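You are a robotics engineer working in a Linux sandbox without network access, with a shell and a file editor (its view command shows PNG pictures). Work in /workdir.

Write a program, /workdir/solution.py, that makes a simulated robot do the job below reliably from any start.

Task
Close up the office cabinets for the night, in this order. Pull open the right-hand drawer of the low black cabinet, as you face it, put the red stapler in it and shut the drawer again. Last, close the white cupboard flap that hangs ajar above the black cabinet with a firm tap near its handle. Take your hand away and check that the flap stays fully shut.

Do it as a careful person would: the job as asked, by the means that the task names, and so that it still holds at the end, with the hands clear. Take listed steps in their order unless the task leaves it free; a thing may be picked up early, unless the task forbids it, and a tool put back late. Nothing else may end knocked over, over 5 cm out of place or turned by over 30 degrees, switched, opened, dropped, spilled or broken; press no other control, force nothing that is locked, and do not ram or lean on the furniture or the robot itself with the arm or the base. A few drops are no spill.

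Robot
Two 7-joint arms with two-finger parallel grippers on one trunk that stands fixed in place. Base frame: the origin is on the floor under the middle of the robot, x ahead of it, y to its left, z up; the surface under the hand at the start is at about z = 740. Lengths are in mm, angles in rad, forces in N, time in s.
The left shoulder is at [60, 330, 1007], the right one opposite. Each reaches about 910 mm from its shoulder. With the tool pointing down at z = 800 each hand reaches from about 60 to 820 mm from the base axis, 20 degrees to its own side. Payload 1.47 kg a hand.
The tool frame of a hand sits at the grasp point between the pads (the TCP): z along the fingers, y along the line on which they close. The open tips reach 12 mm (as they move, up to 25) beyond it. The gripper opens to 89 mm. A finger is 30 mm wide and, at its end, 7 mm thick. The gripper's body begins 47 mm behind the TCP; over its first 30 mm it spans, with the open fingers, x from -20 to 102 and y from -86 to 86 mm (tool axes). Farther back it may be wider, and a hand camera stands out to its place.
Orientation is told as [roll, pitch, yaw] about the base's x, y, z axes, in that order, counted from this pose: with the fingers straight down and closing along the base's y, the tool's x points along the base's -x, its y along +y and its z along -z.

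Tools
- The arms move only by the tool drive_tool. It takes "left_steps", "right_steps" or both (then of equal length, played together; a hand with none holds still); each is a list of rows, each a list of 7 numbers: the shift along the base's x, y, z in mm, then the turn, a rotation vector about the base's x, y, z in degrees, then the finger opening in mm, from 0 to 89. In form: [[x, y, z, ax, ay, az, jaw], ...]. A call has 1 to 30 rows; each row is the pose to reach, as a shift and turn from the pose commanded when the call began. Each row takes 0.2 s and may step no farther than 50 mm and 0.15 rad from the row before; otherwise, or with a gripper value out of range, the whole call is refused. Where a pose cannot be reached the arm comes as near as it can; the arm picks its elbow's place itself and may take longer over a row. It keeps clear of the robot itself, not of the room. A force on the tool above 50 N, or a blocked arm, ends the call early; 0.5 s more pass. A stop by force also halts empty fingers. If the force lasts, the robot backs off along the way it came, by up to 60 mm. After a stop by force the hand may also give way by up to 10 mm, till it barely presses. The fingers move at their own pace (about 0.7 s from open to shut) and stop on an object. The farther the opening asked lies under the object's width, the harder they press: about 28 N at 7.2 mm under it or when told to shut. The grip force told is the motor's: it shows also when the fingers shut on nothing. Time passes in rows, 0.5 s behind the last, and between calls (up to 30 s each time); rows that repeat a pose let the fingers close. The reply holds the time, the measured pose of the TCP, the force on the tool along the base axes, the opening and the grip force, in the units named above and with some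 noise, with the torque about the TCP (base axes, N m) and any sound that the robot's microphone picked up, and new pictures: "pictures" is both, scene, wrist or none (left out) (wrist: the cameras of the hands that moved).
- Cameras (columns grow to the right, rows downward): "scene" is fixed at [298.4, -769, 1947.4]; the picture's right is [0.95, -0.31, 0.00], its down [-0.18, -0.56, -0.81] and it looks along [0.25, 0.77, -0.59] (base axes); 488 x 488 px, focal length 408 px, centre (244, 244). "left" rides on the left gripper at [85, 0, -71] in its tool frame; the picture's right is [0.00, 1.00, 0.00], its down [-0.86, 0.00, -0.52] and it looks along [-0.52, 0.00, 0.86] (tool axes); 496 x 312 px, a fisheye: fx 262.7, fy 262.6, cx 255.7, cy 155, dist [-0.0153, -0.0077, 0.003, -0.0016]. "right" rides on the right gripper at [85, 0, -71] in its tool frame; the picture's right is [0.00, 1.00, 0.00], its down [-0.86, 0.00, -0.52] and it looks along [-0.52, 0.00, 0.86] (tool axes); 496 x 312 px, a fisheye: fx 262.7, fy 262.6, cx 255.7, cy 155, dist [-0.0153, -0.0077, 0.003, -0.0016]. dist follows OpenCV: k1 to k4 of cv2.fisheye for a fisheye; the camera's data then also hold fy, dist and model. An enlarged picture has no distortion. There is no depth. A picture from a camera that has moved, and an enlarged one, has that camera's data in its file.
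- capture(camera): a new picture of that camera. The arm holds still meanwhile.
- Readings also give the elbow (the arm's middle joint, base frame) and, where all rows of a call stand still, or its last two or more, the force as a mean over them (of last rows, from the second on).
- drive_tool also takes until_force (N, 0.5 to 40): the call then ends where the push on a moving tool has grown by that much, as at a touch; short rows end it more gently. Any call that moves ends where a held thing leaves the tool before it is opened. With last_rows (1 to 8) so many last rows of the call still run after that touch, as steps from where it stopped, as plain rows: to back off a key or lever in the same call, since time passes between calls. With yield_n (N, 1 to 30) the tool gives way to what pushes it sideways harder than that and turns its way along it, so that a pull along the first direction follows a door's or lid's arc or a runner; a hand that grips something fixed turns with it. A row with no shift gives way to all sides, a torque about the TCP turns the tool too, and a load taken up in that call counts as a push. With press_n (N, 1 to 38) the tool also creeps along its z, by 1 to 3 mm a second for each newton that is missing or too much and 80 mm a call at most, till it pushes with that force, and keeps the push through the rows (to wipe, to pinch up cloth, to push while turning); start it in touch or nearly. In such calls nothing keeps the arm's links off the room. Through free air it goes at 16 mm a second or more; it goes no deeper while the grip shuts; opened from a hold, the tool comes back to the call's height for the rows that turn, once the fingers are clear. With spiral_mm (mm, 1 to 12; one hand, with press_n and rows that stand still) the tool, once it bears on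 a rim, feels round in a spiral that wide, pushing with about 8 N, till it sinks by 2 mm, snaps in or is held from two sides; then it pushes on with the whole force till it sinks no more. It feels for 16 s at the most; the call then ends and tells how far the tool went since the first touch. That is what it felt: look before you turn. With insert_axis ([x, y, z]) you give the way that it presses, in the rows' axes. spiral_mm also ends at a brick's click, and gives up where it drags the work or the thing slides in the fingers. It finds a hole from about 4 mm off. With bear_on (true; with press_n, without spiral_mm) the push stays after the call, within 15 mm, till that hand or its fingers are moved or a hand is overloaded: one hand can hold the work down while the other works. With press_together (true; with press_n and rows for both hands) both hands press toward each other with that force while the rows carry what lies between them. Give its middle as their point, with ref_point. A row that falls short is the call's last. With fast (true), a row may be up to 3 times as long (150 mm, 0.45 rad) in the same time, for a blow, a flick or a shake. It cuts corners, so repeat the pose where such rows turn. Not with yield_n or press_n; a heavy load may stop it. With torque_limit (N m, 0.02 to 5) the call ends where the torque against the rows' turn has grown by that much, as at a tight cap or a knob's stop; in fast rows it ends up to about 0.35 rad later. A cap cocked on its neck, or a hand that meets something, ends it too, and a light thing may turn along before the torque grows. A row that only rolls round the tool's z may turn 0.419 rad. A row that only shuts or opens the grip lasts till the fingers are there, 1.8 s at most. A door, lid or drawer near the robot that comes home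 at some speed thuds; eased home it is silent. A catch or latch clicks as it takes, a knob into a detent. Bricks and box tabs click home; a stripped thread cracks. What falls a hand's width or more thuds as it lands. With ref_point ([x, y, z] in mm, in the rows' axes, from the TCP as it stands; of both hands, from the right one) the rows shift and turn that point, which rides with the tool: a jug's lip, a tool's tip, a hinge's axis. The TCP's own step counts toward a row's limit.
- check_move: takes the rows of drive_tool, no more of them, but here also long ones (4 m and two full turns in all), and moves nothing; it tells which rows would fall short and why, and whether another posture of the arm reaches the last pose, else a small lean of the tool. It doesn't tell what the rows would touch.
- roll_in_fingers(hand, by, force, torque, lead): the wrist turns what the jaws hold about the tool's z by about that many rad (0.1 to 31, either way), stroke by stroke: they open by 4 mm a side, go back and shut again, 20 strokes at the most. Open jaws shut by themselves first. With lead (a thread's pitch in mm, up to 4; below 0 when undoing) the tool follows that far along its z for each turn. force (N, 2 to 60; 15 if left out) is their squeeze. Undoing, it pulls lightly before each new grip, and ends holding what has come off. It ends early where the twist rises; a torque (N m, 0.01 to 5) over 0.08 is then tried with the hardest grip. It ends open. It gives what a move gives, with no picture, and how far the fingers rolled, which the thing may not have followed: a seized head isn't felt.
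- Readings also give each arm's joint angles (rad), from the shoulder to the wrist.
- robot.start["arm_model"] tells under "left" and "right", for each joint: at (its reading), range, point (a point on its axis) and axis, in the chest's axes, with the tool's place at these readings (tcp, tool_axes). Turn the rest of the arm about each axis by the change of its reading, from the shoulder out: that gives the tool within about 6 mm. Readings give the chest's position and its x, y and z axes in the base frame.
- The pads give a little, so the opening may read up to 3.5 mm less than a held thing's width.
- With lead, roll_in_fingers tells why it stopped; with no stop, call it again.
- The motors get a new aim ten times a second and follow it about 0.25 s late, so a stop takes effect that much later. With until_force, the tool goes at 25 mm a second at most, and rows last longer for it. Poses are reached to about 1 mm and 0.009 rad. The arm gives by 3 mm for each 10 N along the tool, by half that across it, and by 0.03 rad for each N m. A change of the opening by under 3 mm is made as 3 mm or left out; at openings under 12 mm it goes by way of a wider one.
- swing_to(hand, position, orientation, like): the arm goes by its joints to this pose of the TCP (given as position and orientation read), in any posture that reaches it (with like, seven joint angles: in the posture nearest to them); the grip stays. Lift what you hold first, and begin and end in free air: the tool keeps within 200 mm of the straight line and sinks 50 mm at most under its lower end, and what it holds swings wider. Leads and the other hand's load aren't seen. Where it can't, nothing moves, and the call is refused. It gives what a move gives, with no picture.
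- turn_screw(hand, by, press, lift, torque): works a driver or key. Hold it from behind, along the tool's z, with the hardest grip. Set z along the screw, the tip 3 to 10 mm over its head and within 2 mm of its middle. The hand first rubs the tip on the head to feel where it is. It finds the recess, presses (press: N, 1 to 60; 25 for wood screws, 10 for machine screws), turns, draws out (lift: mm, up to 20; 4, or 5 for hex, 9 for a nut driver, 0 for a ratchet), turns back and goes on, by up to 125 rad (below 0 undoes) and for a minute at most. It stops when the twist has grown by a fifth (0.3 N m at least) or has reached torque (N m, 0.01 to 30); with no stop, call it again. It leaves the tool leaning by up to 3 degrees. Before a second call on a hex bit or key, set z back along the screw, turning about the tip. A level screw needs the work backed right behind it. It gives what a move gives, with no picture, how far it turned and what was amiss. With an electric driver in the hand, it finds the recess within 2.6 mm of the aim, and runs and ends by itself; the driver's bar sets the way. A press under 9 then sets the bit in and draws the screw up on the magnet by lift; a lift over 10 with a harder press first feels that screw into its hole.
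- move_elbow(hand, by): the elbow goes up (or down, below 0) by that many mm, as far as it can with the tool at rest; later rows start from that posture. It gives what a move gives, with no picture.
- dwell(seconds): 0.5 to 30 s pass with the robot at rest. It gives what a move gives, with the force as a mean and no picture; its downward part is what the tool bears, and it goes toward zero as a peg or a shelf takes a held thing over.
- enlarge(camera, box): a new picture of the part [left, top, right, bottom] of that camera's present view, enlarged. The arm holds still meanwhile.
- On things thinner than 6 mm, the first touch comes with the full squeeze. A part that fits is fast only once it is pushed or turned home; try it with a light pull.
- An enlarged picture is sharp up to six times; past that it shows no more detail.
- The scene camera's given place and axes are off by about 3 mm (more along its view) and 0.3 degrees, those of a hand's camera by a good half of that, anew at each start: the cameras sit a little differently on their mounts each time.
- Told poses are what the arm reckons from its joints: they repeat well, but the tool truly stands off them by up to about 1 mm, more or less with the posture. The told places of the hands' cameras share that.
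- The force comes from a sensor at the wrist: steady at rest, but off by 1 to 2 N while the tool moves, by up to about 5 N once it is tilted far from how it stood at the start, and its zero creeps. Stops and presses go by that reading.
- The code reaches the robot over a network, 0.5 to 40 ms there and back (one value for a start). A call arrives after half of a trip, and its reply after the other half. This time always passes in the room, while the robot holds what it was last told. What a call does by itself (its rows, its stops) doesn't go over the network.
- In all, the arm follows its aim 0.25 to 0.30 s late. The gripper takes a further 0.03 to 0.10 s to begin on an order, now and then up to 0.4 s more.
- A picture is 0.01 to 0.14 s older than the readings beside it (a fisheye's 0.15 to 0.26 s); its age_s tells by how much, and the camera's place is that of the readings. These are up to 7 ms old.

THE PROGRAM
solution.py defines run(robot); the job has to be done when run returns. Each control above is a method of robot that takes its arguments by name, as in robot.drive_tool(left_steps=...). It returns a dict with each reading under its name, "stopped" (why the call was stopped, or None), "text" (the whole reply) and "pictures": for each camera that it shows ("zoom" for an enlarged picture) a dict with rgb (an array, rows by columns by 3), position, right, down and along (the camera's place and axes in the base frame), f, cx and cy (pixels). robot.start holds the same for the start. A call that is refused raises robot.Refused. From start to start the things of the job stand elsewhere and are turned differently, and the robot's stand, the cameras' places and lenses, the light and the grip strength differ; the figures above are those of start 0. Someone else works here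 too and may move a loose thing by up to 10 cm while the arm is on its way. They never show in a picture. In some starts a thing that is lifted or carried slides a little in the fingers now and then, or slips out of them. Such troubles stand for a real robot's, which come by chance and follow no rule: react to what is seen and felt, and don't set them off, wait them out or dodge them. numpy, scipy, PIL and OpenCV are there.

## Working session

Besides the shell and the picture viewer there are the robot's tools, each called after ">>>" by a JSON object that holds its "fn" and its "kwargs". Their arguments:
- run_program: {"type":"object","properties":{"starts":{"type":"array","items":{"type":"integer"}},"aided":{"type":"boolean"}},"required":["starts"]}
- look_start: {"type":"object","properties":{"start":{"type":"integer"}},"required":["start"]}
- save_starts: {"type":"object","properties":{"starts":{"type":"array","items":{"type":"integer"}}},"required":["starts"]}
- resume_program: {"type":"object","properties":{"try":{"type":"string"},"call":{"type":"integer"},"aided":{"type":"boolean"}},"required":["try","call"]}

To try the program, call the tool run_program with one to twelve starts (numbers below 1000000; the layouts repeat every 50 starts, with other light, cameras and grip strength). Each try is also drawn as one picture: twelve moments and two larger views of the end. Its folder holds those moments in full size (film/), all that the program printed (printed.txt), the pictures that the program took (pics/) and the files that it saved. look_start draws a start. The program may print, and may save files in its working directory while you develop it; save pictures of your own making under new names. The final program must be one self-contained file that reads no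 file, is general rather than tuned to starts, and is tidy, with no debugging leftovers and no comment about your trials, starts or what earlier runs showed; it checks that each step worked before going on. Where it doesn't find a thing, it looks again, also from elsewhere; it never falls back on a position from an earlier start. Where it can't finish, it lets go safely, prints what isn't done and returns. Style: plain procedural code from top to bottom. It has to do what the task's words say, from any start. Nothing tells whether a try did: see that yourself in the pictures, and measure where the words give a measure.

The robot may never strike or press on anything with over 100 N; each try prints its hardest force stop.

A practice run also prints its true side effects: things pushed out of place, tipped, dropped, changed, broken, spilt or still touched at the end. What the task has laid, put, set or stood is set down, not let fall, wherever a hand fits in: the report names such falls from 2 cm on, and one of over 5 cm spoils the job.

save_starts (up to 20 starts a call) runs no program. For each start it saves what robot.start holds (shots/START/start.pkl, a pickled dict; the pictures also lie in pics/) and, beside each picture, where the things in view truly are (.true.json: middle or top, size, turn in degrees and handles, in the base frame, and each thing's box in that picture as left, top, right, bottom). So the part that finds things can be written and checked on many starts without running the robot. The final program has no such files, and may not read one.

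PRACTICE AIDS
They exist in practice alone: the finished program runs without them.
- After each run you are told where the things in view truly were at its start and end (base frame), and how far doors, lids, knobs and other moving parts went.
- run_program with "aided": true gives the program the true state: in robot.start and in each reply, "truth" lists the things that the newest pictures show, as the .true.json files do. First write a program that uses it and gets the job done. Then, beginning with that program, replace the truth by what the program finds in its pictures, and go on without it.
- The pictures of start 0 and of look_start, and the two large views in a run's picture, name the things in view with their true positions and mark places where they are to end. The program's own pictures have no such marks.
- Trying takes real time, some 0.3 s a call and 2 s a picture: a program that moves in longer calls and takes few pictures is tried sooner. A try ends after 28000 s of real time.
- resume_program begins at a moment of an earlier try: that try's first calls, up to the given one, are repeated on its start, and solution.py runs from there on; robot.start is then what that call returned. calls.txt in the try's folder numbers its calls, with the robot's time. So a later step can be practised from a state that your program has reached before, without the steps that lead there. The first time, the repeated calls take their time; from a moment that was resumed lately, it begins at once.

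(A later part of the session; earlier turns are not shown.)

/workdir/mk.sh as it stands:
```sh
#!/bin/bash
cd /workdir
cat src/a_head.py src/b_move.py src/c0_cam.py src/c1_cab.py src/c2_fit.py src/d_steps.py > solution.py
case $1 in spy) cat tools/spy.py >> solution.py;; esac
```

```bash
cd /workdir && ./mk.sh && wc -l src/* solution.py && cat src/a_head* src/b_move*
```

```text
  274 src/a_head.py
  144 src/b_move.py
  117 src/c0_cam.py
   51 src/c1_cab.py
  157 src/c2_fit.py
   22 src/c_aided.py
  265 src/d_steps.py
 1008 solution.py
 2038 total
"""Close up the office cabinets: stapler into the right-hand drawer, then tap the flap shut.

The left arm does the work. Places are told in the cabinet's frame: its origin is on the
floor under the middle of the shut drawer's handle, x runs to the right along the front,
y into the cabinet and z up. Where that frame stands is found from pictures at each run.
Lengths are in mm; headings, pitches and rolls are in degrees.
"""
from contextlib import suppress
from itertools import accumulate, chain, islice, product
from types import SimpleNamespace

import cv2
import numpy as np
from scipy import ndimage
from scipy.optimize import least_squares, minimize
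from scipy.spatial.transform import Rotation

# Sizes of the furniture and the stapler.
COUNTER_Z = 955.0
DRAWER_FLOOR_Z = 812.0
HANDLE_Z = 858.0
HANDLE_LENGTH = 200.0
HANDLE_STANDOFF = 30.0
DRAWER_PITCH = 441.0
WALL_Y = 222.0
FLAP_HINGE_Z = 1778.0
FLAP_HEIGHT = 413.0
FLAP_MIDDLE_X = -204.0
FLAP_WIDTH = 604.0
FLAP_HANDLE_DOWN = 358.0
FLAP_AJAR = 20.0
STAPLER_LENGTH = 150.0
STAPLER_WIDTH = 38.0
STAPLER_HEIGHT = 62.0

# What the arm keeps clear of, as boxes: x from, x to, y from, y to, z from, z to.
FIXED_BOXES = {
    "counter": (-1130, 800, 15, 600, 912, COUNTER_Z),
    "fronts": (-1130, 800, HANDLE_STANDOFF, 600, 0, 912),
    "other handles": (-1130, -230, -8, 30, 0, 870),
    "door handle": (100, 230, -8, 30, 0, 760),
    "papers": (-890, -250, 20, 230, COUNTER_Z, 967),
    "binders": (-1130, -460, WALL_Y, 600, 900, 1290),
    "archive": (-460, -20, 250, 600, 900, 1200),
    "cupboards": (-1130, 105, WALL_Y, 600, 1360, 2400),
    "wall": (105, 800, WALL_Y, 600, 900, 2400),
    "tall cupboard": (-2000, -1120, WALL_Y, 600, 0, 2400),
    "bottles": (157, 475, 105, 190, 900, 1270),
    "side table": (-15, 800, -1700, -228, 0, 742),
}
# The robot's own plate, mast and head, in the base frame.
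ROBOT_BOXES = [(-170, 150, -460, 460, 0, 745), (-145, -65, -40, 40, 0, 1500), (-190, 30, -130, 130, 1450, 1750)]

# The arm as balls: link, middle (from the shoulder, with the arm upright) and radius.
ARM_BALLS = np.array([
    (1, 0, -70, 0, 60), (1, 0, -70, 70, 60), (1, 0, 0, 110, 60), (1, 0, 0, 180, 58),
    (2, 15, -15, 235, 60), (2, 52, -25, 293, 60), (2, 52, 25, 293, 60),
    (3, 52, 80, 293, 58), (3, 10, 80, 340, 58), (3, -25, 65, 390, 58),
    (3, -25, 0, 390, 58), (3, -25, 0, 450, 55),
    (4, -25, 10, 510, 55), (4, -25, 55, 565, 55), (4, -25, 65, 635, 52),
    (5, -25, 0, 635, 52), (5, -60, 0, 670, 52), (5, -101, 0, 630, 52), (5, -101, 0, 685, 50),
], float)
# The hand without its fingers as balls: middle (tool axes) and radius.
HAND_BALLS = np.array([
    (0, -30, -68, 36), (0, 0, -68, 34), (0, 30, -68, 36), (0, -22, -115, 44), (0, 22, -115, 44),
    (0, 0, -160, 48), (0, 50, -165, 18), (-44, 0, -100, 30), (88, 0, -80, 30), (55, 0, -108, 18),
], float)
NO_LOAD = np.zeros((0, 4))
LEAST_GAP = 3.0
LEAST_ELBOW_BEND = 0.68
JOINT_MARGIN = 0.08
LARGEST_TURN = 2.6


class Trouble(Exception):
    """A step can't be finished."""


# ---------------------------------------------------------------- poses

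def frame(position=(0, 0, 0), heading=0.0):
    """The upright frame at a position, turned about z by heading."""
    result = np.eye(4)
    result[:3, :3] = Rotation.from_euler("z", heading, degrees=True).as_matrix()
    result[:3, 3] = position
    return result


def hand_pose(position, heading, pitch, roll=0.0):
    """The tool pointing along heading and pitch below level; at roll 0 its camera is on top."""
    result = frame(position)
    angles = [heading, pitch + 90, roll + 180]
    result[:3, :3] = Rotation.from_euler("ZYZ", angles, degrees=True).as_matrix()
    return result


def shifted(pose, by):
    return frame(by) @ pose


def backed(pose, distance):
    """The pose drawn back along the tool's own z."""
    return pose @ frame((0, 0, -distance))


def turned_about(pose, point, angle):
    """The pose turned about the upright line through a point."""
    return frame(point, angle) @ shifted(pose, -point)


def carry(pose, points):
    """Points given in a frame, told in that frame's parent."""
    return np.asarray(points, float) @ pose[:3, :3].T + pose[:3, 3]


def turn_between(start, end):
    return Rotation.from_matrix(end[:3, :3] @ start[:3, :3].T).as_rotvec()


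def steps_through(start, poses, step=40.0):
    """Straight lines from start through the poses, cut into steps that a row can make."""
    result = []
    for end in poses:
        shift, turn = end[:3, 3] - start[:3, 3], turn_between(start, end)
        count = int(max(np.linalg.norm(shift) / step, np.linalg.norm(turn) / step * 300)) + 1
        parts = np.arange(1, count + 1)[:, None] / count
        steps = np.tile(start, (count, 1, 1))
        steps[:, :3, 3] += parts * shift
        steps[:, :3, :3] = Rotation.from_rotvec(parts * turn).as_matrix() @ start[:3, :3]
        result.extend(steps)
        start = end
    return result


def flap_frame(angle):
    """At the middle of the flap's hinge: x along it, y into the panel, z up the panel."""
    result = frame((FLAP_MIDDLE_X, WALL_Y, FLAP_HINGE_Z))
    result[:3, :3] = Rotation.from_euler("x", -angle, degrees=True).as_matrix()
    return result


# ---------------------------------------------------------------- the arm's model

def joint_moves(axes, points, angles):
    """How each link is moved when the joints turn by these angles."""
    moves = np.tile(np.eye(4), (len(angles), 1, 1))
    moves[:, :3, :3] = Rotation.from_rotvec(axes * np.array(angles)[:, None]).as_matrix()
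    moves[:, :3, 3] = points - np.einsum("nij,nj->ni", moves[:, :3, :3], points)
    return np.array(list(accumulate(moves, np.matmul)))


def moved_axes(moves, axes, points):
    turns = moves[:, :3, :3]
    return (np.einsum("nij,nj->ni", turns, axes),
            np.einsum("nij,nj->ni", turns, points) + moves[:, :3, 3])


def tool_pose(arm, joints):
    return joint_moves(arm.axes, arm.points, joints)[-1] @ arm.tool


def upright_arm(start, side):
    """An arm's joint axes and tool in the base frame, with all joints at zero."""
    model = start["arm_model"][side]
    axes, points = np.array(model["axis"]), np.array(model["point"]) + start["chest position"]
    axes /= np.linalg.norm(axes, axis=1, keepdims=True)
    tool = frame(np.add(model["tcp"], start["chest position"]))
    tool[:3, :3] = Rotation.from_matrix(np.transpose(model["tool_axes"])).as_matrix()
    moves = joint_moves(axes, points, -np.array(model["at"]))
    axes, points = moved_axes(moves, axes, points)
    return SimpleNamespace(axes=axes, points=points, tool=moves[-1] @ tool,
                           range=np.array(model["range"]))


def hand_balls(jaw):
    """The hand with its fingers at this opening as balls, in the tool's axes."""
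    tip = 25 - 13 * (jaw / 89) ** 2
    finger = np.array([(-11, 4, tip - 4, 5), (11, 4, tip - 4, 5), (-9, 7, tip - 18, 8),
                       (9, 7, tip - 18, 8), (0, 10, tip - 44, 16), (0, 30, tip - 78, 16)])
    finger[:, 1] += jaw / 2
    return np.vstack([HAND_BALLS, finger, finger * (1, -1, 1, 1)])


def body_balls(arm, joints, jaw, load=NO_LOAD):
    """Middles (base frame) and radii of the balls that cover an arm, its hand and its load."""
    moves = joint_moves(arm.axes, arm.points, joints)
    own = moves[ARM_BALLS[:, 0].astype(int)]
    links = np.einsum("nij,nj->ni", own[:, :3, :3], ARM_BALLS[:, 1:4] + arm.points[0])
    hand = np.vstack([hand_balls(jaw), load])
    middles = np.vstack([links + own[:, :3, 3], carry(moves[-1] @ arm.tool, hand[:, :3])])
    return middles, np.r_[ARM_BALLS[:, 4], hand[:, 3]]


def next_posture(arm, joints, goal):
    """The joints that the arm takes on a short step to goal (base frame), or None."""
    start = joints
    for _ in range(8):
        moves = joint_moves(arm.axes, arm.points, joints)
        tool = moves[-1] @ arm.tool
        miss = np.r_[(goal[:3, 3] - tool[:3, 3]) / 300, turn_between(tool, goal)]
        if np.linalg.norm(miss) < 0.003:
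            inside = np.abs(joints - arm.range.mean(1)) < np.ptp(arm.range, axis=1) / 2 - JOINT_MARGIN
            smooth = np.abs(joints - start).max() < 0.6
            return joints if inside.all() and smooth and joints[3] > LEAST_ELBOW_BEND else None
        axes, points = moved_axes(moves, arm.axes, arm.points)
        jacobian = np.vstack([np.cross(axes, tool[:3, 3] - points).T / 300, axes.T])
        joints = joints + jacobian.T @ np.linalg.solve(jacobian @ jacobian.T + 1e-3 * np.eye(6), miss)
    return None


# ---------------------------------------------------------------- keeping clear

def room_boxes(job):
    """The furniture and the things on it as they are now: name, (frame, box in that frame)."""
    drawer, flap = frame((0, -job.drawer_out, 0)), flap_frame(job.flap_angle)
    half_flap, half_handle = FLAP_WIDTH / 2, HANDLE_LENGTH / 2 + 6
    boxes = {name: (np.eye(4), box) for name, box in FIXED_BOXES.items()}
    boxes.update({
        "drawer front": (drawer, (-216, 216, HANDLE_STANDOFF, 66, 783, 914)),
        "drawer handle": (drawer, (-half_handle, half_handle, -6, 30, HANDLE_Z - 6, HANDLE_Z + 6)),
        "drawer left": (drawer, (-210, -180, 50, 500, 783, 900)),
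        "drawer right": (drawer, (180, 210, 50, 500, 783, 900)),
        "drawer floor": (drawer, (-210, 210, 50, 500, 783, DRAWER_FLOOR_Z)),
        "flap": (flap, (-half_flap, half_flap, 0, 20, -FLAP_HEIGHT, 0)),
        "flap handle": (flap, (-half_handle, half_handle, -38, 0,
                               -FLAP_HANDLE_DOWN - 7, -FLAP_HANDLE_DOWN + 7)),
        "colour meter": (frame((105, -496, 740), -60), (-70, 70, -92, 92, 0, 232)),
    })
    if job.punch is not None:
        boxes["punch"] = (job.punch, (-60, 60, -55, 55, 0, 55))
        boxes["punch lever"] = (job.punch, (-58, 58, -55, 5, 0, 83))
    if job.stapler is not None:
        x, y = STAPLER_LENGTH / 2, STAPLER_WIDTH / 2
        boxes["stapler"] = (job.stapler, (-x, x, -y, y, 0, STAPLER_HEIGHT))
    return boxes


def packed(boxes):
    """A list of (frame, box) as three arrays: the inverse frames, the low corners, the high corners."""
    frames, sizes = (np.array(part, float) for part in zip(*boxes))
    return np.linalg.inv(frames), sizes[:, 0::2], sizes[:, 1::2]


def obstacles(job, without=()):
    """The boxes that are in the left arm's way now, placed in the base frame."""
    other = body_balls(job.arms["right"], job.now["right_joint angles"], 89)[0]
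    own = [*ROBOT_BOXES, np.ravel([other.min(0) - 60, other.max(0) + 60], "F")]
    room = [(job.cabinet @ place, box) for name, (place, box) in room_boxes(job).items() if name not in without]
    return packed(room + [(np.eye(4), box) for box in own])


def gap(boxes, middles, radii):
    """The least distance between the balls (base frame) and the boxes."""
    frames, lows, highs = boxes
    local = middles @ frames[:, :3, :3].transpose(0, 2, 1) + frames[:, None, :3, 3]
    outside = np.maximum(np.maximum(lows[:, None] - local, local - highs[:, None]), 0)
    return (np.linalg.norm(outside, axis=2) - radii).min()


def rehearse(job, joints, poses, jaw, without=(), load=NO_LOAD):
    """The joints after a move through the poses; None if it is out of reach or not clear."""
    if joints is None:
        return None
    arm, boxes = job.arms["left"], obstacles(job, without)
    start = tool_pose(arm, joints)
    least = min(LEAST_GAP, gap(boxes, *body_balls(arm, joints, jaw, load)) - 1)
    poses = [job.cabinet @ pose for pose in poses]
    if any(np.linalg.norm(turn_between(*leg)) > LARGEST_TURN for leg in zip([start, *poses], poses)):
        return None
    for step in steps_through(start, poses, 25.0):
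        joints = next_posture(arm, joints, step)
        if joints is None or gap(boxes, *body_balls(arm, joints, jaw, load)) < least:
            return None
    return joints


# ---------------------------------------------------------------- moving

TOOL_AT_ZERO = np.diag([-1.0, 1.0, -1.0])
TRAVEL_Z = 1120.0
OVERVIEW = hand_pose((-90, -100, 1190), 45, 30)


def told_pose(job, side="left"):
    """A tool's measured pose in the base frame."""
    pose = frame(job.now[side + "_position"])
    pose[:3, :3] = Rotation.from_euler("xyz", job.now[side + "_orientation"]).as_matrix() @ TOOL_AT_ZERO
    return pose


def hand(job):
    """The left tool's measured pose in the cabinet's frame."""
    return np.linalg.inv(job.cabinet) @ told_pose(job)


def joints_now(job, side="left"):
    return np.array(job.now[side + "_joint angles"])


def play(job, side, steps, jaw, **options):
    """Drive a tool over steps in the base frame. Returns why it was stopped, or None."""
    start = told_pose(job, side)
    for first in range(0, len(steps), 30):
        part = steps[first:first + 30]
        rows = [np.r_[step[:3, 3] - start[:3, 3], np.degrees(turn_between(start, step)), jaw].tolist()
                for step in part]
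        job.now = job.robot.drive_tool(**{side + "_steps": rows}, **options)
        if job.now["stopped"]:
            break
        start = part[-1]
    return job.now["stopped"]


def drive(job, poses, step=40.0, **options):
    """Drive the left tool through poses in the cabinet's frame."""
    steps = steps_through(told_pose(job), [job.cabinet @ pose for pose in poses], step)
    return play(job, "left", steps, job.jaw, **options)


def set_jaw(job, opening, **options):
    """Open or shut the fingers with the tool at rest. Returns the opening reached."""
    job.jaw = float(opening)
    play(job, "left", [told_pose(job)] * 3, job.jaw, **options)
    return job.now["left_grip_width"]


def supposing(job, **changes):
    """A copy of what is known, with changes, to plan a later move in."""
    return SimpleNamespace(**{**vars(job), **changes})


def at_travel_height(pose):
    return shifted(pose, (0, 0, max(0.0, TRAVEL_Z - pose[2, 3])))


def ways_to(job, goal, lead_in):
    """Lists of poses that end at goal, the plainest first. Some go by the lead-in poses."""
    here = hand(job)
    up = [at_travel_height(here), at_travel_height(goal)]
    yield [goal]
    if lead_in:
        yield [*lead_in, goal]
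    yield [up[0], goal]
    yield [*up, goal]
    yield [up[0], OVERVIEW, *lead_in, goal]
    halfway = shifted(here, (goal[:3, 3] - here[:3, 3]) / 2 + (0, -60, -20))
    for roll in (-90, 90):
        yield [halfway @ frame(heading=roll), *lead_in, goal]


def detours_to(job, goal):
    """Ways to goal by one pose that is drawn at random near the middle of the straight way."""
    steps, chance = steps_through(hand(job), [goal], 10.0), np.random.default_rng(0)
    for roll in (0, 180) * 20:
        middle = shifted(steps[len(steps) // 2], chance.normal((0, -30, 30), 70))
        yield [middle @ frame(heading=roll), goal]


def first_clear(job, ways, jaw, without=()):
    """The first way that is clear and the joints at its end, or (None, None)."""
    for way in ways:
        joints = rehearse(job, joints_now(job), way, jaw, without)
        if joints is not None:
            return way, joints
    return None, None


def plan_way(job, goal, jaw, lead_in=()):
    return first_clear(job, ways_to(job, goal, lead_in), jaw)


def follow(job, way, jaw=None):
    """Drive along a planned way through free air and make sure that the tool got there."""
    job.jaw = job.jaw if jaw is None else float(jaw)
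    for poses, tolerance in ((way, 3.0), (way[-1:], 10.0)):
        stopped = drive(job, poses)
        if stopped:
            raise Trouble(f"the arm was stopped on its way: {stopped}")
        if np.linalg.norm(hand(job)[:3, 3] - way[-1][:3, 3]) < tolerance:
            return
    raise Trouble("the arm did not get to its place")


def travel(job, goal):
    """Go to goal and open the fingers. False, with nothing moved, if there is no clear way."""
    way, _ = first_clear(job, chain(ways_to(job, goal, ()), detours_to(job, goal)), 89.0)
    if way:
        follow(job, way, 89.0)
    return way is not None


def go_to_overview(job):
    """Go to where the hand's camera overlooks the cabinet, in the posture it had there first."""
    if not travel(job, OVERVIEW):
        raise Trouble("there is no clear way for the arm")
    joints, boxes = joints_now(job), obstacles(job)
    if job.posture is None:
        job.posture = joints
    swing = (body_balls(job.arms["left"], between, job.jaw) for between in np.linspace(joints, job.posture, 20))
    if np.abs(joints - job.posture).max() > 0.25 and all(gap(boxes, *balls) > LEAST_GAP for balls in swing):
        with suppress(job.robot.Refused):
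            job.now = job.robot.swing_to(hand="left", position=list(job.now["left_position"]),
                                         orientation=list(job.now["left_orientation"]),
                                         like=job.posture.tolist())


def withdraw(job, ways, without):
    """Draw the hand back from the things named in without, by the first clear way."""
    way, _ = first_clear(job, ways, job.jaw, without)
    if way:
        follow(job, way)


def park_right_arm(job):
    """Turn the right arm outward about its shoulder, out of the way and out of the view."""
    shoulder, pose = job.arms["right"].points[0], told_pose(job, "right")
    arc = [turned_about(pose, shoulder, -turn) for turn in (25, 50)]
    play(job, "right", steps_through(pose, arc), 89.0)
```

```bash
cd /workdir && cat src/d_steps*
```

```text
# ---------------------------------------------------------------- the drawer

DRAWER_PARTS = ("drawer front", "drawer handle", "drawer left", "drawer right", "drawer floor")
DRAWER_OPEN = 300.0
HANDLE_JAW = 38.0


def off_the_handle(grip):
    """The way back from the drawer's handle and up over the drawer."""
    back = shifted(backed(grip, 45), (0, 0, 5))
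    return [back, shifted(back, (-40, 0, 60)), shifted(back, (-60, 0, 160))]


def plan_slide(job, target):
    """A way to the drawer's handle, and a grip on it that can take the drawer to target."""
    after = supposing(job, drawer_out=target)
    for pitch, heading, x in product((20, 30, 10), (70, 60, 80, 50), (-50, -70, 0)):
        grip = backed(hand_pose((x, -job.drawer_out, HANDLE_Z), heading, pitch, 90), 9)
        end = shifted(grip, (0, job.drawer_out - target, 0))
        way, joints = plan_way(job, backed(grip, 50), HANDLE_JAW, off_the_handle(grip)[:0:-1])
        joints = rehearse(job, joints, [grip, end], HANDLE_JAW, DRAWER_PARTS)
        if rehearse(after, joints, off_the_handle(end), HANDLE_JAW, ("drawer handle",)) is not None:
            return way, grip
    raise Trouble("the drawer's handle is out of reach")


def slide_drawer(job, target, overrun, force):
    """Take the handle, slide the drawer till it is out by target, let go and look where it is."""
    way, grip = plan_slide(job, target)
    follow(job, way, HANDLE_JAW)
    drive(job, [grip], until_force=8)
    if 5 < set_jaw(job, 0, yield_n=4) < 16:
        end = shifted(hand(job), (0, job.drawer_out - target + overrun, 0))
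        drive(job, [end], 15.0, until_force=force)
        job.drawer_out = max(0.0, job.drawer_out + grip[1, 3] - hand(job)[1, 3])
    set_jaw(job, HANDLE_JAW)
    withdraw(job, [off_the_handle(hand(job)), off_the_handle(hand(job))[:1]], ("drawer handle",))
    measure_drawer(job)


def open_drawer(job):
    for _ in range(3):
        slide_drawer(job, DRAWER_OPEN, overrun=0, force=25)
        if job.drawer_out > DRAWER_OPEN - 25:
            return
    raise Trouble("the drawer did not open")


def shut_drawer(job):
    for _ in range(3):
        slide_drawer(job, 0.0, overrun=15, force=12)
        if job.drawer_out < 3:
            return
    raise Trouble("the drawer did not shut")


# ---------------------------------------------------------------- the stapler

STAPLER_JAW = 80.0
CARRY_HEIGHT = 22.0
# The best point to grip and the line along the pads, in the stapler's frame, and the hand's largest lean.
UPRIGHT_GRIP = ((0, 0, 47), (0.993, 0, -0.12), 52)
SIDE_GRIP = ((45, 0, 26), (1, 0, 0), 18)


def within_reach(job, pose):
    """Whether the wrist can be near enough to the shoulder for this pose."""
    wrist = job.cabinet @ backed(pose, 247)
    offset = wrist[:3, 3] - job.arms["left"].points[0]
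    along = offset @ wrist[:3, 2]
    return np.hypot(along, np.sqrt(offset @ offset - along ** 2) - 76) < 641


def hand_clear(job, boxes, pose, balls):
    return gap(boxes, carry(job.cabinet @ pose, balls[:, :3]), balls[:, 3]) > LEAST_GAP


def stapler_grips(job, swivel):
    """Grips that the hand fits into, the best first, each with the stapler's pose once it is gripped.

    The pads lie along the stapler, or askew by swivel, so that they turn it as they close.
    Upright, it is taken by its red arm; to reach far, the hand leans over and pinches that
    arm from corner to corner. On its side, it is taken near the hinge.
    """
    upright = job.stapler[2, 2] > 0.5
    best, axis, largest_lean = UPRIGHT_GRIP if upright else SIDE_GRIP
    outward = job.stapler[:3, 3] - carry(np.linalg.inv(job.cabinet), job.arms["left"].points[0])
    balls, grips = np.vstack([hand_balls(STAPLER_JAW), hand_balls(STAPLER_WIDTH)]), []
    for x, turn, pitch in product(range(-60, 61, 15), range(-80, 91, 10), (85, 72, 62, 54, 48, 43, 38, 33, 28, 23)):
        point = carry(job.stapler, np.add(best, np.multiply(x - best[0], axis)))
        held = turned_about(job.stapler, point, swivel)
        grip = hand_pose(point, np.degrees(np.arctan2(*outward[1::-1])) + turn, pitch)
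        across = np.cross(grip[:3, 2], held[:3, :3] @ axis)
        across *= np.copysign(1 / np.linalg.norm(across), across @ grip[:3, 1])
        twist = np.degrees(np.arccos(min(1.0, across @ grip[:3, 1])))
        lean = np.degrees(np.arcsin(abs(across[2])))
        grip[:3, :2] = np.column_stack([np.cross(across, grip[:3, 2]), across])
        grip = backed(grip, min(10.0, lean / 3))
        lowest = (carry(grip, balls[:, :3])[:, 2] - balls[:, 3]).min()
        grip = shifted(grip, (0, 0, 0 if upright else max(0.0, COUNTER_Z + 4 - lowest)))
        if lean < largest_lean and within_reach(job, shifted(grip, (0, 0, CARRY_HEIGHT))):
            cost = (lean ** 2 / 30 + abs(x - best[0]) + 10 * max(0, abs(x) - 45) + max(0, 60 - pitch)
                    + twist / 6 + abs(turn) / 10)
            grips.append((cost, grip, held))
    grips.sort(key=lambda entry: entry[0])
    boxes = obstacles(job, ("stapler",))
    return ((grip, held) for _, grip, held in grips if hand_clear(job, boxes, grip, hand_balls(STAPLER_JAW)))


def stapler_balls(in_hand):
    """The stapler as balls in the tool's axes, from its pose in those axes."""
    middles = list(product(np.linspace(-58, 58, 6), [0], (24, 42)))
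    return np.c_[carry(in_hand, middles), np.full(len(middles), 24)]


def off_the_stapler(grip, distance=70.0):
    """The way back from a grip on the stapler, to where the fingers are clear of it."""
    return [backed(grip, distance / 2), shifted(backed(grip, distance), (0, 0, distance / 3.5))]


def plan_carry(job, joints, grip, held):
    """The poses that take the stapler, held like this, to just above the drawer's floor; or None."""
    load, balls = stapler_balls(np.linalg.inv(grip) @ held), hand_balls(STAPLER_JAW)
    boxes = obstacles(job, ("stapler", "drawer floor"))
    lifted = shifted(grip, (0, 0, CARRY_HEIGHT))
    joints = rehearse(job, joints, [lifted], STAPLER_WIDTH, ("stapler",))
    middle = (70 - job.drawer_out + 15) / 2
    spots = product((0, -40, 40, -80), (0, -20, 20, -40), range(-90, 91, 15))
    for x, y, turn in sorted(spots, key=lambda s: abs(s[0]) + 2 * abs(s[1]) + abs(s[2])):
        down = frame((x, middle + y, DRAWER_FLOOR_Z), turn) @ shifted(grip, (*-held[:2, 3], -COUNTER_Z))
        if not (within_reach(job, down) and hand_clear(job, boxes, down, balls + (0, 0, 0, 6))
                and hand_clear(job, boxes, shifted(down, (0, 0, 60)), load + (0, 0, 0, 20))
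                and hand_clear(job, boxes, shifted(down, (0, 0, 110)), load + (0, 0, 0, 20))):
            continue
        way = [shifted(down, (0, 0, lifted[2, 3] - down[2, 3])), shifted(down, (0, 0, 40))]
        there = rehearse(job, joints, way, STAPLER_WIDTH, ("stapler",), load)
        back = [*off_the_stapler(down), at_travel_height(off_the_stapler(down)[-1]), OVERVIEW]
        if rehearse(job, there, [down, *back], STAPLER_JAW, ("stapler",)) is not None:
            return [lifted, *way]
    return None


def plan_stapler(job):
    """A way to the stapler, a grip by which it can be carried into the drawer, and its pose in that grip."""
    for swivel in (0, 13, -13, 25, -25):
        for grip, held in islice(stapler_grips(job, swivel), 60):
            near, ready = off_the_stapler(grip)
            way, joints = plan_way(job, ready, STAPLER_JAW)
            joints = rehearse(job, joints, [near, grip], STAPLER_JAW, ("stapler",))
            if joints is not None and plan_carry(job, joints, grip, held):
                return way, grip, np.linalg.inv(grip) @ held
    raise Trouble("the stapler is out of reach")


def holding_stapler(job):
    return job.jaw == 0 and 25 < job.now["left_grip_width"] < 68


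def take_stapler(job, grip, in_hand):
    """Close in on the stapler, looking before each step, and grip it. True if it is held as planned."""
    on_stapler = np.linalg.inv(job.stapler) @ grip
    for distance in (35, 0):
        if not stapler_stayed(job) or drive(job, [backed(job.stapler @ on_stapler, distance)], until_force=4):
            return False
    if not stapler_stayed(job):
        return False
    set_jaw(job, 0)
    job.stapler = hand(job) @ in_hand
    return holding_stapler(job) and stapler_stayed(job, tolerance=30.0)


def let_go(job):
    """Lower the stapler, if it is held, till it rests; then open the fingers and draw back."""
    if holding_stapler(job):
        drive(job, [shifted(hand(job), (0, 0, DRAWER_FLOOR_Z + 15 - hand(job)[2, 3]))], 10.0, until_force=4)
    set_jaw(job, STAPLER_JAW)
    withdraw(job, [off_the_stapler(hand(job), distance) for distance in (70, 50, 30)], ("stapler",))


def move_stapler(job):
    """One go at taking the stapler and setting it down in the drawer."""
    way, grip, in_hand = plan_stapler(job)
    follow(job, way, STAPLER_JAW)
    if take_stapler(job, grip, in_hand):
        for pose in plan_carry(job, joints_now(job), hand(job), job.stapler) or ():
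            if drive(job, [pose], 25.0) or not holding_stapler(job):
                break
        job.stapler = hand(job) @ in_hand
    let_go(job)


def put_stapler_away(job):
    find_stapler(job)
    for _ in range(8):
        move_stapler(job)
        find_stapler(job)
        if in_drawer(job, job.stapler):
            job.stapler = None
            return
    raise Trouble("the stapler could not be set down in the drawer")


# ---------------------------------------------------------------- the flap

TAP_DOWN = 305.0
TAP_RUN_UP = 25.0
FLAP_PARTS = ("flap", "flap handle", "cupboards")


def plan_tap(job, follow_through):
    """A way to the flap, and the end of a stroke just past the shut flap above its handle."""
    for heading, pitch, x in product((80, 70, 60), (0, -8), (-15, -45)):
        first, last = (carry(flap_frame(angle), (x, 0, -TAP_DOWN)) for angle in (job.flap_angle, 0))
        direction = flap_frame(job.flap_angle / 2)[:3, 1]
        pose = hand_pose((0, 0, 0), heading, pitch)
        corners = carry(pose, list(product((-15, 15), (-7, 7), [25])))
        pose = shifted(pose, (0, -corners[:, 1].max(), 0))
        ready = shifted(pose, first - TAP_RUN_UP * direction)
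        end = shifted(pose, last + follow_through * direction)
        way, joints = plan_way(job, ready, job.jaw, [backed(ready, 50)])
        if rehearse(job, joints, [end], 0, FLAP_PARTS) is not None:
            return way, end
    raise Trouble("the flap is out of reach")


def tap_flap_shut(job):
    measure_flap(job)
    for follow_through in (18.0, 21.0, 24.0, 27.0):
        way, end = plan_tap(job, follow_through)
        follow(job, way, 0)
        ready = told_pose(job)
        stroke = steps_through(ready, [job.cabinet @ end], 55.0)
        if play(job, "left", [*stroke, stroke[-1], *stroke[-2::-1], ready], 0.0, fast=True):
            follow(job, way[-1:])
        job.now = job.robot.dwell(seconds=2)
        measure_flap(job)
        if job.flap_angle == 0:
            return
    raise Trouble("the flap does not stay shut")


# ---------------------------------------------------------------- the job

STEPS = [("find the cabinet", find_cabinet), ("open the drawer", open_drawer),
         ("put the stapler in the drawer", put_stapler_away), ("shut the drawer", shut_drawer),
         ("tap the flap shut", tap_flap_shut)]


def run(robot):
    arms = {side: upright_arm(robot.start, side) for side in ("left", "right")}
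    job = SimpleNamespace(robot=robot, now=robot.start, arms=arms, jaw=89.0, posture=None, cabinet=None,
                          drawer_out=0.0, flap_angle=FLAP_AJAR, stapler=None, punch=None)
    for done, (_, step) in enumerate(STEPS):
        try:
            step(job)
        except (Trouble, robot.Refused) as trouble:
            print(f"Stopped: {trouble}. Not done: {', '.join(name for name, _ in STEPS[done:])}.")
            if job.cabinet is not None:
                with suppress(Trouble, robot.Refused):
                    let_go(job)
                    go_to_overview(job)
            return
    print("Done: the stapler is in the shut drawer, and the flap stays shut.")
```

```bash
cd /workdir && cat src/c0_cam.py src/c1_cab.py src/c2_fit.py
```

```text
# ---------------------------------------------------------------- pictures

RED = np.array([1.0, -1.0, 0.0])
BLUE = np.array([0.0, -1.2, 1.0])
# Where else to look from: a shift and a turn of the hand.
OTHER_VIEWS = [((70, 0, 0), 0), ((100, -20, 0), -10), ((-60, -40, 40), 10), ((0, -80, 60), 0)]


def look(job):
    """A picture from the left hand's camera, taken once the arm has come to rest."""
    job.now = job.robot.dwell(seconds=0.5)
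    return job.robot.capture(camera="left")["pictures"]["left"]


def pictures_from(job, *views):
    """Pictures from these poses and, for as long as more are asked for, from others near them."""
    for (shift, turn), view in product([((0, 0, 0), 0), *OTHER_VIEWS], views):
        if travel(job, shifted(turned_about(view, view[:3, 3], turn), shift)):
            yield look(job)


def camera_axes(picture):
    return np.array([picture["right"], picture["down"], picture["along"]])


def bent(picture, angle):
    """How far from the centre, in focal lengths, a ray at this angle meets the picture."""
    if picture.get("model") != "fisheye":
        return np.tan(np.minimum(angle, 1.5))
    angle = np.minimum(angle, 1.5)
    return angle * np.polyval([*picture["dist"][::-1], 1.0], angle ** 2)


def project(picture, points):
    """The pixels (column, row) at which points in the base frame are seen."""
    local = (points - picture["position"]) @ camera_axes(picture).T
    aside = np.hypot(local[..., 0], local[..., 1]) + 1e-9
    scale = bent(picture, np.arctan2(aside, local[..., 2])) / aside
    focal = np.array([picture["f"], picture.get("fy", picture["f"])])
    return local[..., :2] * scale[..., None] * focal + (picture["cx"] - 0.5, picture["cy"] - 0.5)


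def sight_lines(picture, pixels):
    """Unit directions in the base frame along which these pixels look."""
    focal = np.array([picture["f"], picture.get("fy", picture["f"])])
    flat = (pixels - np.array([picture["cx"] - 0.5, picture["cy"] - 0.5])) / focal
    aside = np.linalg.norm(flat, axis=-1, keepdims=True) + 1e-9
    angles = np.linspace(0, 1.4, 500)
    angle = np.interp(aside, bent(picture, angles), angles)
    return np.concatenate([flat / aside * np.sin(angle), np.cos(angle)], -1) @ camera_axes(picture)


def log_brightness(picture, blur):
    return np.log(cv2.GaussianBlur(picture["rgb"].mean(2).astype(np.float32), (0, 0), blur) + 6)


def values_at(job, picture, image, points):
    """What an image made from the picture holds where points in the cabinet's frame are seen."""
    pixels = project(picture, carry(job.cabinet, points))
    return ndimage.map_coordinates(image, [pixels[..., 1], pixels[..., 0]], order=1, mode="nearest")


def hidden_by_arms(job, picture):
    """Which pixels the arms and fingers may cover, and the picture's rim."""
    height, width = picture["rgb"].shape[:2]
    lines = sight_lines(picture, np.dstack(np.meshgrid(np.arange(width), np.arange(height))))
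    hidden = np.ones((height, width), bool)
    hidden[1:-1, 1:-1] = False
    for side, arm in job.arms.items():
        middles, radii = body_balls(arm, joints_now(job, side), job.now[side + "_grip_width"])
        middles += (told_pose(job, side) - tool_pose(arm, joints_now(job, side)))[:3, 3]
        for middle, radius in zip(middles - picture["position"], radii):
            if np.linalg.norm(middle) > 2 * radius:
                hidden |= lines @ middle > np.sqrt(middle @ middle - radius ** 2)
    return cv2.dilate(hidden.astype(np.uint8), np.ones((7, 7))) > 0


def coloured_patches(picture, colour):
    """The border pixels of the patches of a colour (weights of red, green, blue), strongest first."""
    rgb = cv2.GaussianBlur(picture["rgb"].astype(np.float32), (0, 0), 0.9)
    excess = rgb @ colour
    cores, count = ndimage.label(ndimage.binary_opening(excess > 0.25 * (rgb.max(2) + 12), iterations=2))
    weights = ndimage.sum(excess, cores, np.arange(1, count + 1))
    for label in np.argsort(-weights)[:6] + 1:
        core = cores == label
        level = np.percentile(excess[core], 70)
        patches = ndimage.label(ndimage.binary_opening(excess > 0.45 * level, np.ones((3, 3))))[0]
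        patch = patches == patches[core].max()
        if 80 < patch.sum() < patch.size / 3:
            yield np.argwhere(patch & ~ndimage.binary_erosion(patch))[:, ::-1]


def outline_of(job, picture, pixels, hidden):
    """How far a patch reaches in each direction across the line of sight to it.

    Directions in which something hidden may be cutting the patch short are marked as cut.
    """
    lines = sight_lines(picture, pixels) @ job.cabinet[:3, :3]
    sight = lines.mean(0) / np.linalg.norm(lines.mean(0))
    lengthwise = np.linalg.svd(lines - np.outer(lines @ sight, sight), full_matrices=False)[2][0]
    around = np.radians(np.arange(0, 360, 10))
    directions = np.outer(np.cos(around), lengthwise) + np.outer(np.sin(around), np.cross(sight, lengthwise))
    reach = lines @ directions.T / (lines @ sight)[:, None]
    outermost = reach > reach.max(0) - 1 / picture["f"]
    return SimpleNamespace(eye=carry(np.linalg.inv(job.cabinet), picture["position"]), sight=sight,
                           lengthwise=lengthwise, directions=directions, reach=reach.max(0),
                           cut=outermost[hidden[pixels[:, 1], pixels[:, 0]]].any(0))


def outline_misfit(outline, points):
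    """By how many mm the hull of the points stands out from the outline, in each direction."""
    lines = points - outline.eye
    depth = np.maximum(lines @ outline.sight, 20)
    misfit = ((lines @ outline.directions.T / depth[:, None]).max(0) - outline.reach) * depth.mean()
    return np.where(outline.cut, np.minimum(misfit, 0), misfit)


# ---------------------------------------------------------------- finding the cabinet

SHADES = {"counter": 0.25, "fronts": 0.0, "papers": 0.55, "binders": 0.45, "archive": 0.2, "cupboards": 1.0,
          "flap": 1.0, "wall": 1.0, "tall cupboard": 1.0, "bottles": 0.85, "side table": 0.3}
OTHER_SHADE = 0.35
LEAST_ROOM_MATCH = 0.5
LEAST_HANDLE_CONTRAST = 0.35


def shade_samples(job, picture, spacing):
    """The eye, and a grid of sight lines past the arms with the standardised brightness on each."""
    free = np.argwhere(~hidden_by_arms(job, picture)[spacing // 2::spacing, spacing // 2::spacing])
    rows, columns = (free * spacing + spacing // 2).T
    brightness = log_brightness(picture, spacing / 4)[rows, columns]
    return (picture["position"], sight_lines(picture, np.c_[columns, rows]),
            (brightness - brightness.mean()) / brightness.std())


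def likeness(boxes, samples, places, heading):
    """For each place of the cabinet, how well its dark and white parts match the picture."""
    eye, lines, brightness = samples
    turn, nearest, shades = frame(heading=heading)[:3, :3], np.inf, OTHER_SHADE
    for to_box, low, high, shade in zip(*boxes, SHADES.values()):
        eyes = carry(to_box, (eye - places) @ turn).T[:, :, None]
        slowness = 1 / (to_box[:3, :3] @ turn.T @ lines.T + 1e-9)[:, None]
        first, second = ((side[:, None, None] - eyes) * slowness for side in (low, high))
        enter, leave = np.minimum(first, second).max(0), np.maximum(first, second).min(0)
        hit = (0 < enter) & (enter < leave) & (enter < nearest)
        nearest, shades = np.where(hit, enter, nearest), np.where(hit, shade, shades)
    return shades @ brightness / len(brightness) / (shades.std(1) + 0.02)


def rough_cabinet(job, picture):
    """The cabinet's frame to a few cm from the room's dark and white parts, and how well they match."""
    room = room_boxes(job)
    boxes = packed([room[name] for name in SHADES])
    coarse, fine = (shade_samples(job, picture, spacing) for spacing in (20, 5))
    stands = np.array(list(product(range(-900, 301, 60), range(-800, -300, 60), [0])))
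    guesses = []
    for heading in range(-120, 121, 6):
        places = carry(frame(heading=heading), -stands)
        scores = likeness(boxes, coarse, places, heading)
        guesses.append((-scores.max(), *places[scores.argmax(), :2], heading))
    fits = [minimize(lambda guess: -likeness(boxes, fine, np.array([[*guess[:2], 0]]), guess[2])[0], first,
                     method="Nelder-Mead", options={"initial_simplex": first + np.diag([40, 40, 4, 0])[:, :3],
                                                    "xatol": 0.5, "fatol": 1e-3})
            for first in np.array(sorted(guesses))[:4, 1:]]
    best = min(fits, key=lambda fit: fit.fun)
    return frame((*best.x[:2], 0), best.x[2]), -best.fun


def handle_contrast(job, picture, image, guesses):
    """How clearly a bright bow handle stands out at each guess of (x, y, heading)."""
    bar = [((x, 0, HANDLE_Z), (0, 11, 0)) for x in np.linspace(-88, 88, 17)]
    posts = [((x, y, HANDLE_Z), (11, 0, 0)) for x in (-100, 100) for y in (11, 15, 19, 23, 27)]
    middles, aside = np.array(bar + posts).transpose(1, 0, 2)
    points = np.array([middles, middles - aside, middles + aside])
    turns = Rotation.from_euler("z", guesses[:, 2:], degrees=True).as_matrix()
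    points = np.einsum("gij,spj->sgpi", turns, points) + (guesses * (1, 1, 0))[:, None]
    on, *beside = values_at(job, picture, image, points)
    return (on - np.maximum(*beside)).mean(1)


def find_handle(job, view, xs, ys, headings):
    """The pose on the floor under the drawer's handle, sought near these guesses."""
    guesses = np.array(list(product(xs, ys, headings)), float)
    for picture in pictures_from(job, view):
        image = log_brightness(picture, 1.2)
        first = guesses[handle_contrast(job, picture, image, guesses).argmax()]
        fit = minimize(lambda guess: -handle_contrast(job, picture, image, guess[None])[0], first,
                       method="Nelder-Mead",
                       options={"initial_simplex": first + np.diag([2, 2, 1, 0])[:, :3], "xatol": 0.05})
        if -fit.fun > LEAST_HANDLE_CONTRAST:
            return frame((*fit.x[:2], 0), fit.x[2])
    raise Trouble("the drawer's handle is not to be seen")


def find_cabinet(job):
    """Find the cabinet roughly with the fixed camera, then closely by its drawer's handle."""
    park_right_arm(job)
    for _ in range(3):
        cabinet, match = rough_cabinet(job, job.robot.capture(camera="scene")["pictures"]["scene"])
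        if match > LEAST_ROOM_MATCH:
            job.cabinet, near = cabinet, range(-60, 61, 4)
            job.cabinet = cabinet @ find_handle(job, OVERVIEW, near, near, range(-8, 9, 2))
            go_to_overview(job)
            return
    raise Trouble("the cabinet is not to be seen")


def measure_drawer(job):
    view = shifted(OVERVIEW, (0, -0.7 * job.drawer_out, 0))
    job.drawer_out = max(0.0, -find_handle(job, view, range(-12, 13, 4), range(-380, 21, 3), [0])[1, 3])


# ---------------------------------------------------------------- finding the stapler and the hole punch

# The red arm's cross-sections from mouth to hinge: x, half width, z of bottom, shoulder and top.
RED_ARM_SECTIONS = [(-67, 7, 48, 55, 56), (-60, 14.5, 49, 55, 59), (-32, 17, 45, 54, 59), (0, 17.6, 40, 52, 57.5),
                    (35, 17, 35, 46, 51), (67, 15, 31, 39.5, 43), (71, 7, 32, 40, 41)]
RED_ARM = np.array([(x, side * share * half, z) for x, half, *heights in RED_ARM_SECTIONS
                    for share, z in zip((1, 1, 0.55), heights) for side in (-1, 1)])
BLUE_LEVER = np.array([(side * x, y, z) for x, y, z in [(49, -62, 84), (54, -40, 75), (49, 37, 41), (50, -23, 36)]
                       for side in (-1, 1)])
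LARGEST_MISFIT = 4.0


def resting(roll):
    """The stapler's frame when it rests at the origin, upright (roll 0) or on a side (roll 90 or -90)."""
    pose = frame((0, 0, STAPLER_WIDTH / 2 if roll else 25))
    pose[:3, :3] = Rotation.from_euler("x", roll, degrees=True).as_matrix()
    return pose @ frame((0, 0, -25))


def fit_outline(outline, shape, rest, surface):
    """The poses of a shape resting on a surface that fit the outline, end for end, with their misfits."""
    points = carry(rest, shape)
    ends = outline.sight + 0.01 * np.outer((-1, 1), outline.lengthwise)
    ends = outline.eye + ends * (surface + points[:, 2].mean() - outline.eye[2]) / np.minimum(ends[:, 2:], -0.05)
    along = np.degrees(np.arctan2(*(ends[1] - ends[0])[1::-1]))

    def placed(guess):
        return frame((*guess[:2], surface), guess[2])

    for heading in (along, along + 180):
        middle = ends.mean(0) - carry(frame(heading=heading), points.mean(0))
        fit = least_squares(lambda guess: outline_misfit(outline, carry(placed(guess), points)),
                            (*middle[:2], heading), max_nfev=30)
        yield np.sqrt(np.sum(fit.fun ** 2) / np.sum(~outline.cut)), placed(fit.x) @ rest


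def in_drawer(job, pose):
    x, y, z = pose[:3, 3]
    return z < HANDLE_Z and abs(x) < 190 and 50 < y + job.drawer_out < 500


def on_counter(pose):
    x, y, z = pose[:3, 3]
    return z > HANDLE_Z and abs(x) < 500 and 15 < y < 400


def sightings(job, picture, colour, shape, rolls, largest_cut):
    """The poses on the counter or in the drawer in which a coloured shape fits the picture, best first."""
    hidden = hidden_by_arms(job, picture)
    outlines = [outline_of(job, picture, pixels, hidden) for pixels in coloured_patches(picture, colour)]
    fits = [fit for outline, roll, surface in product(outlines, rolls, (COUNTER_Z, DRAWER_FLOOR_Z))
            if outline.cut.mean() < largest_cut for fit in fit_outline(outline, shape, resting(roll), surface)]
    return [pose for misfit, pose in sorted(fits, key=lambda fit: fit[0])
            if misfit < LARGEST_MISFIT and (on_counter(pose) or in_drawer(job, pose))]


def find_stapler(job):
    """Look for the stapler on the counter and in the drawer, and note the hole punch beside it."""
    go_to_overview(job)
    for picture in pictures_from(job, OVERVIEW, shifted(OVERVIEW, (0, -140, -40))):
        job.punch = next(iter(sightings(job, picture, BLUE, BLUE_LEVER, [0], 0.3)), job.punch)
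        for job.stapler in sightings(job, picture, RED, RED_ARM, (0, 90, -90), 0.3):
            return
    raise Trouble("the stapler is not to be seen")


def stapler_stayed(job, tolerance=12.0):
    """Look at the stapler from where the hand is; False if it is no longer where it was."""
    roll = 90 * round(job.stapler[2, 1])
    ends = [(-STAPLER_LENGTH / 2, 0, 25), (STAPLER_LENGTH / 2, 0, 25)]
    for pose in sightings(job, look(job), RED, RED_ARM, [roll], 0.9):
        if np.linalg.norm(carry(pose, ends) - carry(job.stapler, ends), axis=1).max() < tolerance:
            job.stapler = pose
            return True
    return False


# ---------------------------------------------------------------- seeing how the flap stands

FLAP_VIEW = hand_pose((-400, -30, 1490), 80, 0)
LEAST_EDGE_CONTRAST = 0.3
LEAST_JOINT_WIDTH = 1.8


def joint_width(job, picture):
    """How wide the dark joint beside the flap's lower right corner looks, in mm.

    It is seen at a slant, so that the flap covers it unless it is fully home.
    """
    xs, zs = np.meshgrid(FLAP_WIDTH / 2 + np.arange(-40, 40, 0.5), np.arange(10, 85) - FLAP_HEIGHT)
    points = carry(flap_frame(0), np.dstack([xs, 0 * xs, zs]))
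    profile = values_at(job, picture, picture["rgb"].mean(2), points).mean(0)
    darkness = 1 - profile / ndimage.grey_closing(profile, 50)
    return 20 * ndimage.uniform_filter1d(darkness, 40)[30:-30].max()


def measure_flap(job):
    """Note the flap's angle: 0 if its joint shows, else from where its bright face ends."""
    angles = np.arange(1, 35, 0.25)
    sides = [[(x, 0, z - FLAP_HEIGHT) for x in range(-280, 281, 10)] for z in (4, -4)]
    points = np.stack([carry(flap_frame(angle), sides) for angle in angles], 1)
    for picture in pictures_from(job, FLAP_VIEW):
        above, below = values_at(job, picture, log_brightness(picture, 1.0), points)
        contrast = (above - below).mean(1)
        if joint_width(job, picture) > LEAST_JOINT_WIDTH and contrast[angles > 4].max() < 2 * LEAST_EDGE_CONTRAST:
            job.flap_angle = 0.0
            return
        if contrast.max() > LEAST_EDGE_CONTRAST:
            job.flap_angle = angles[contrast.argmax()]
            return
    raise Trouble("the flap is not to be seen")
```

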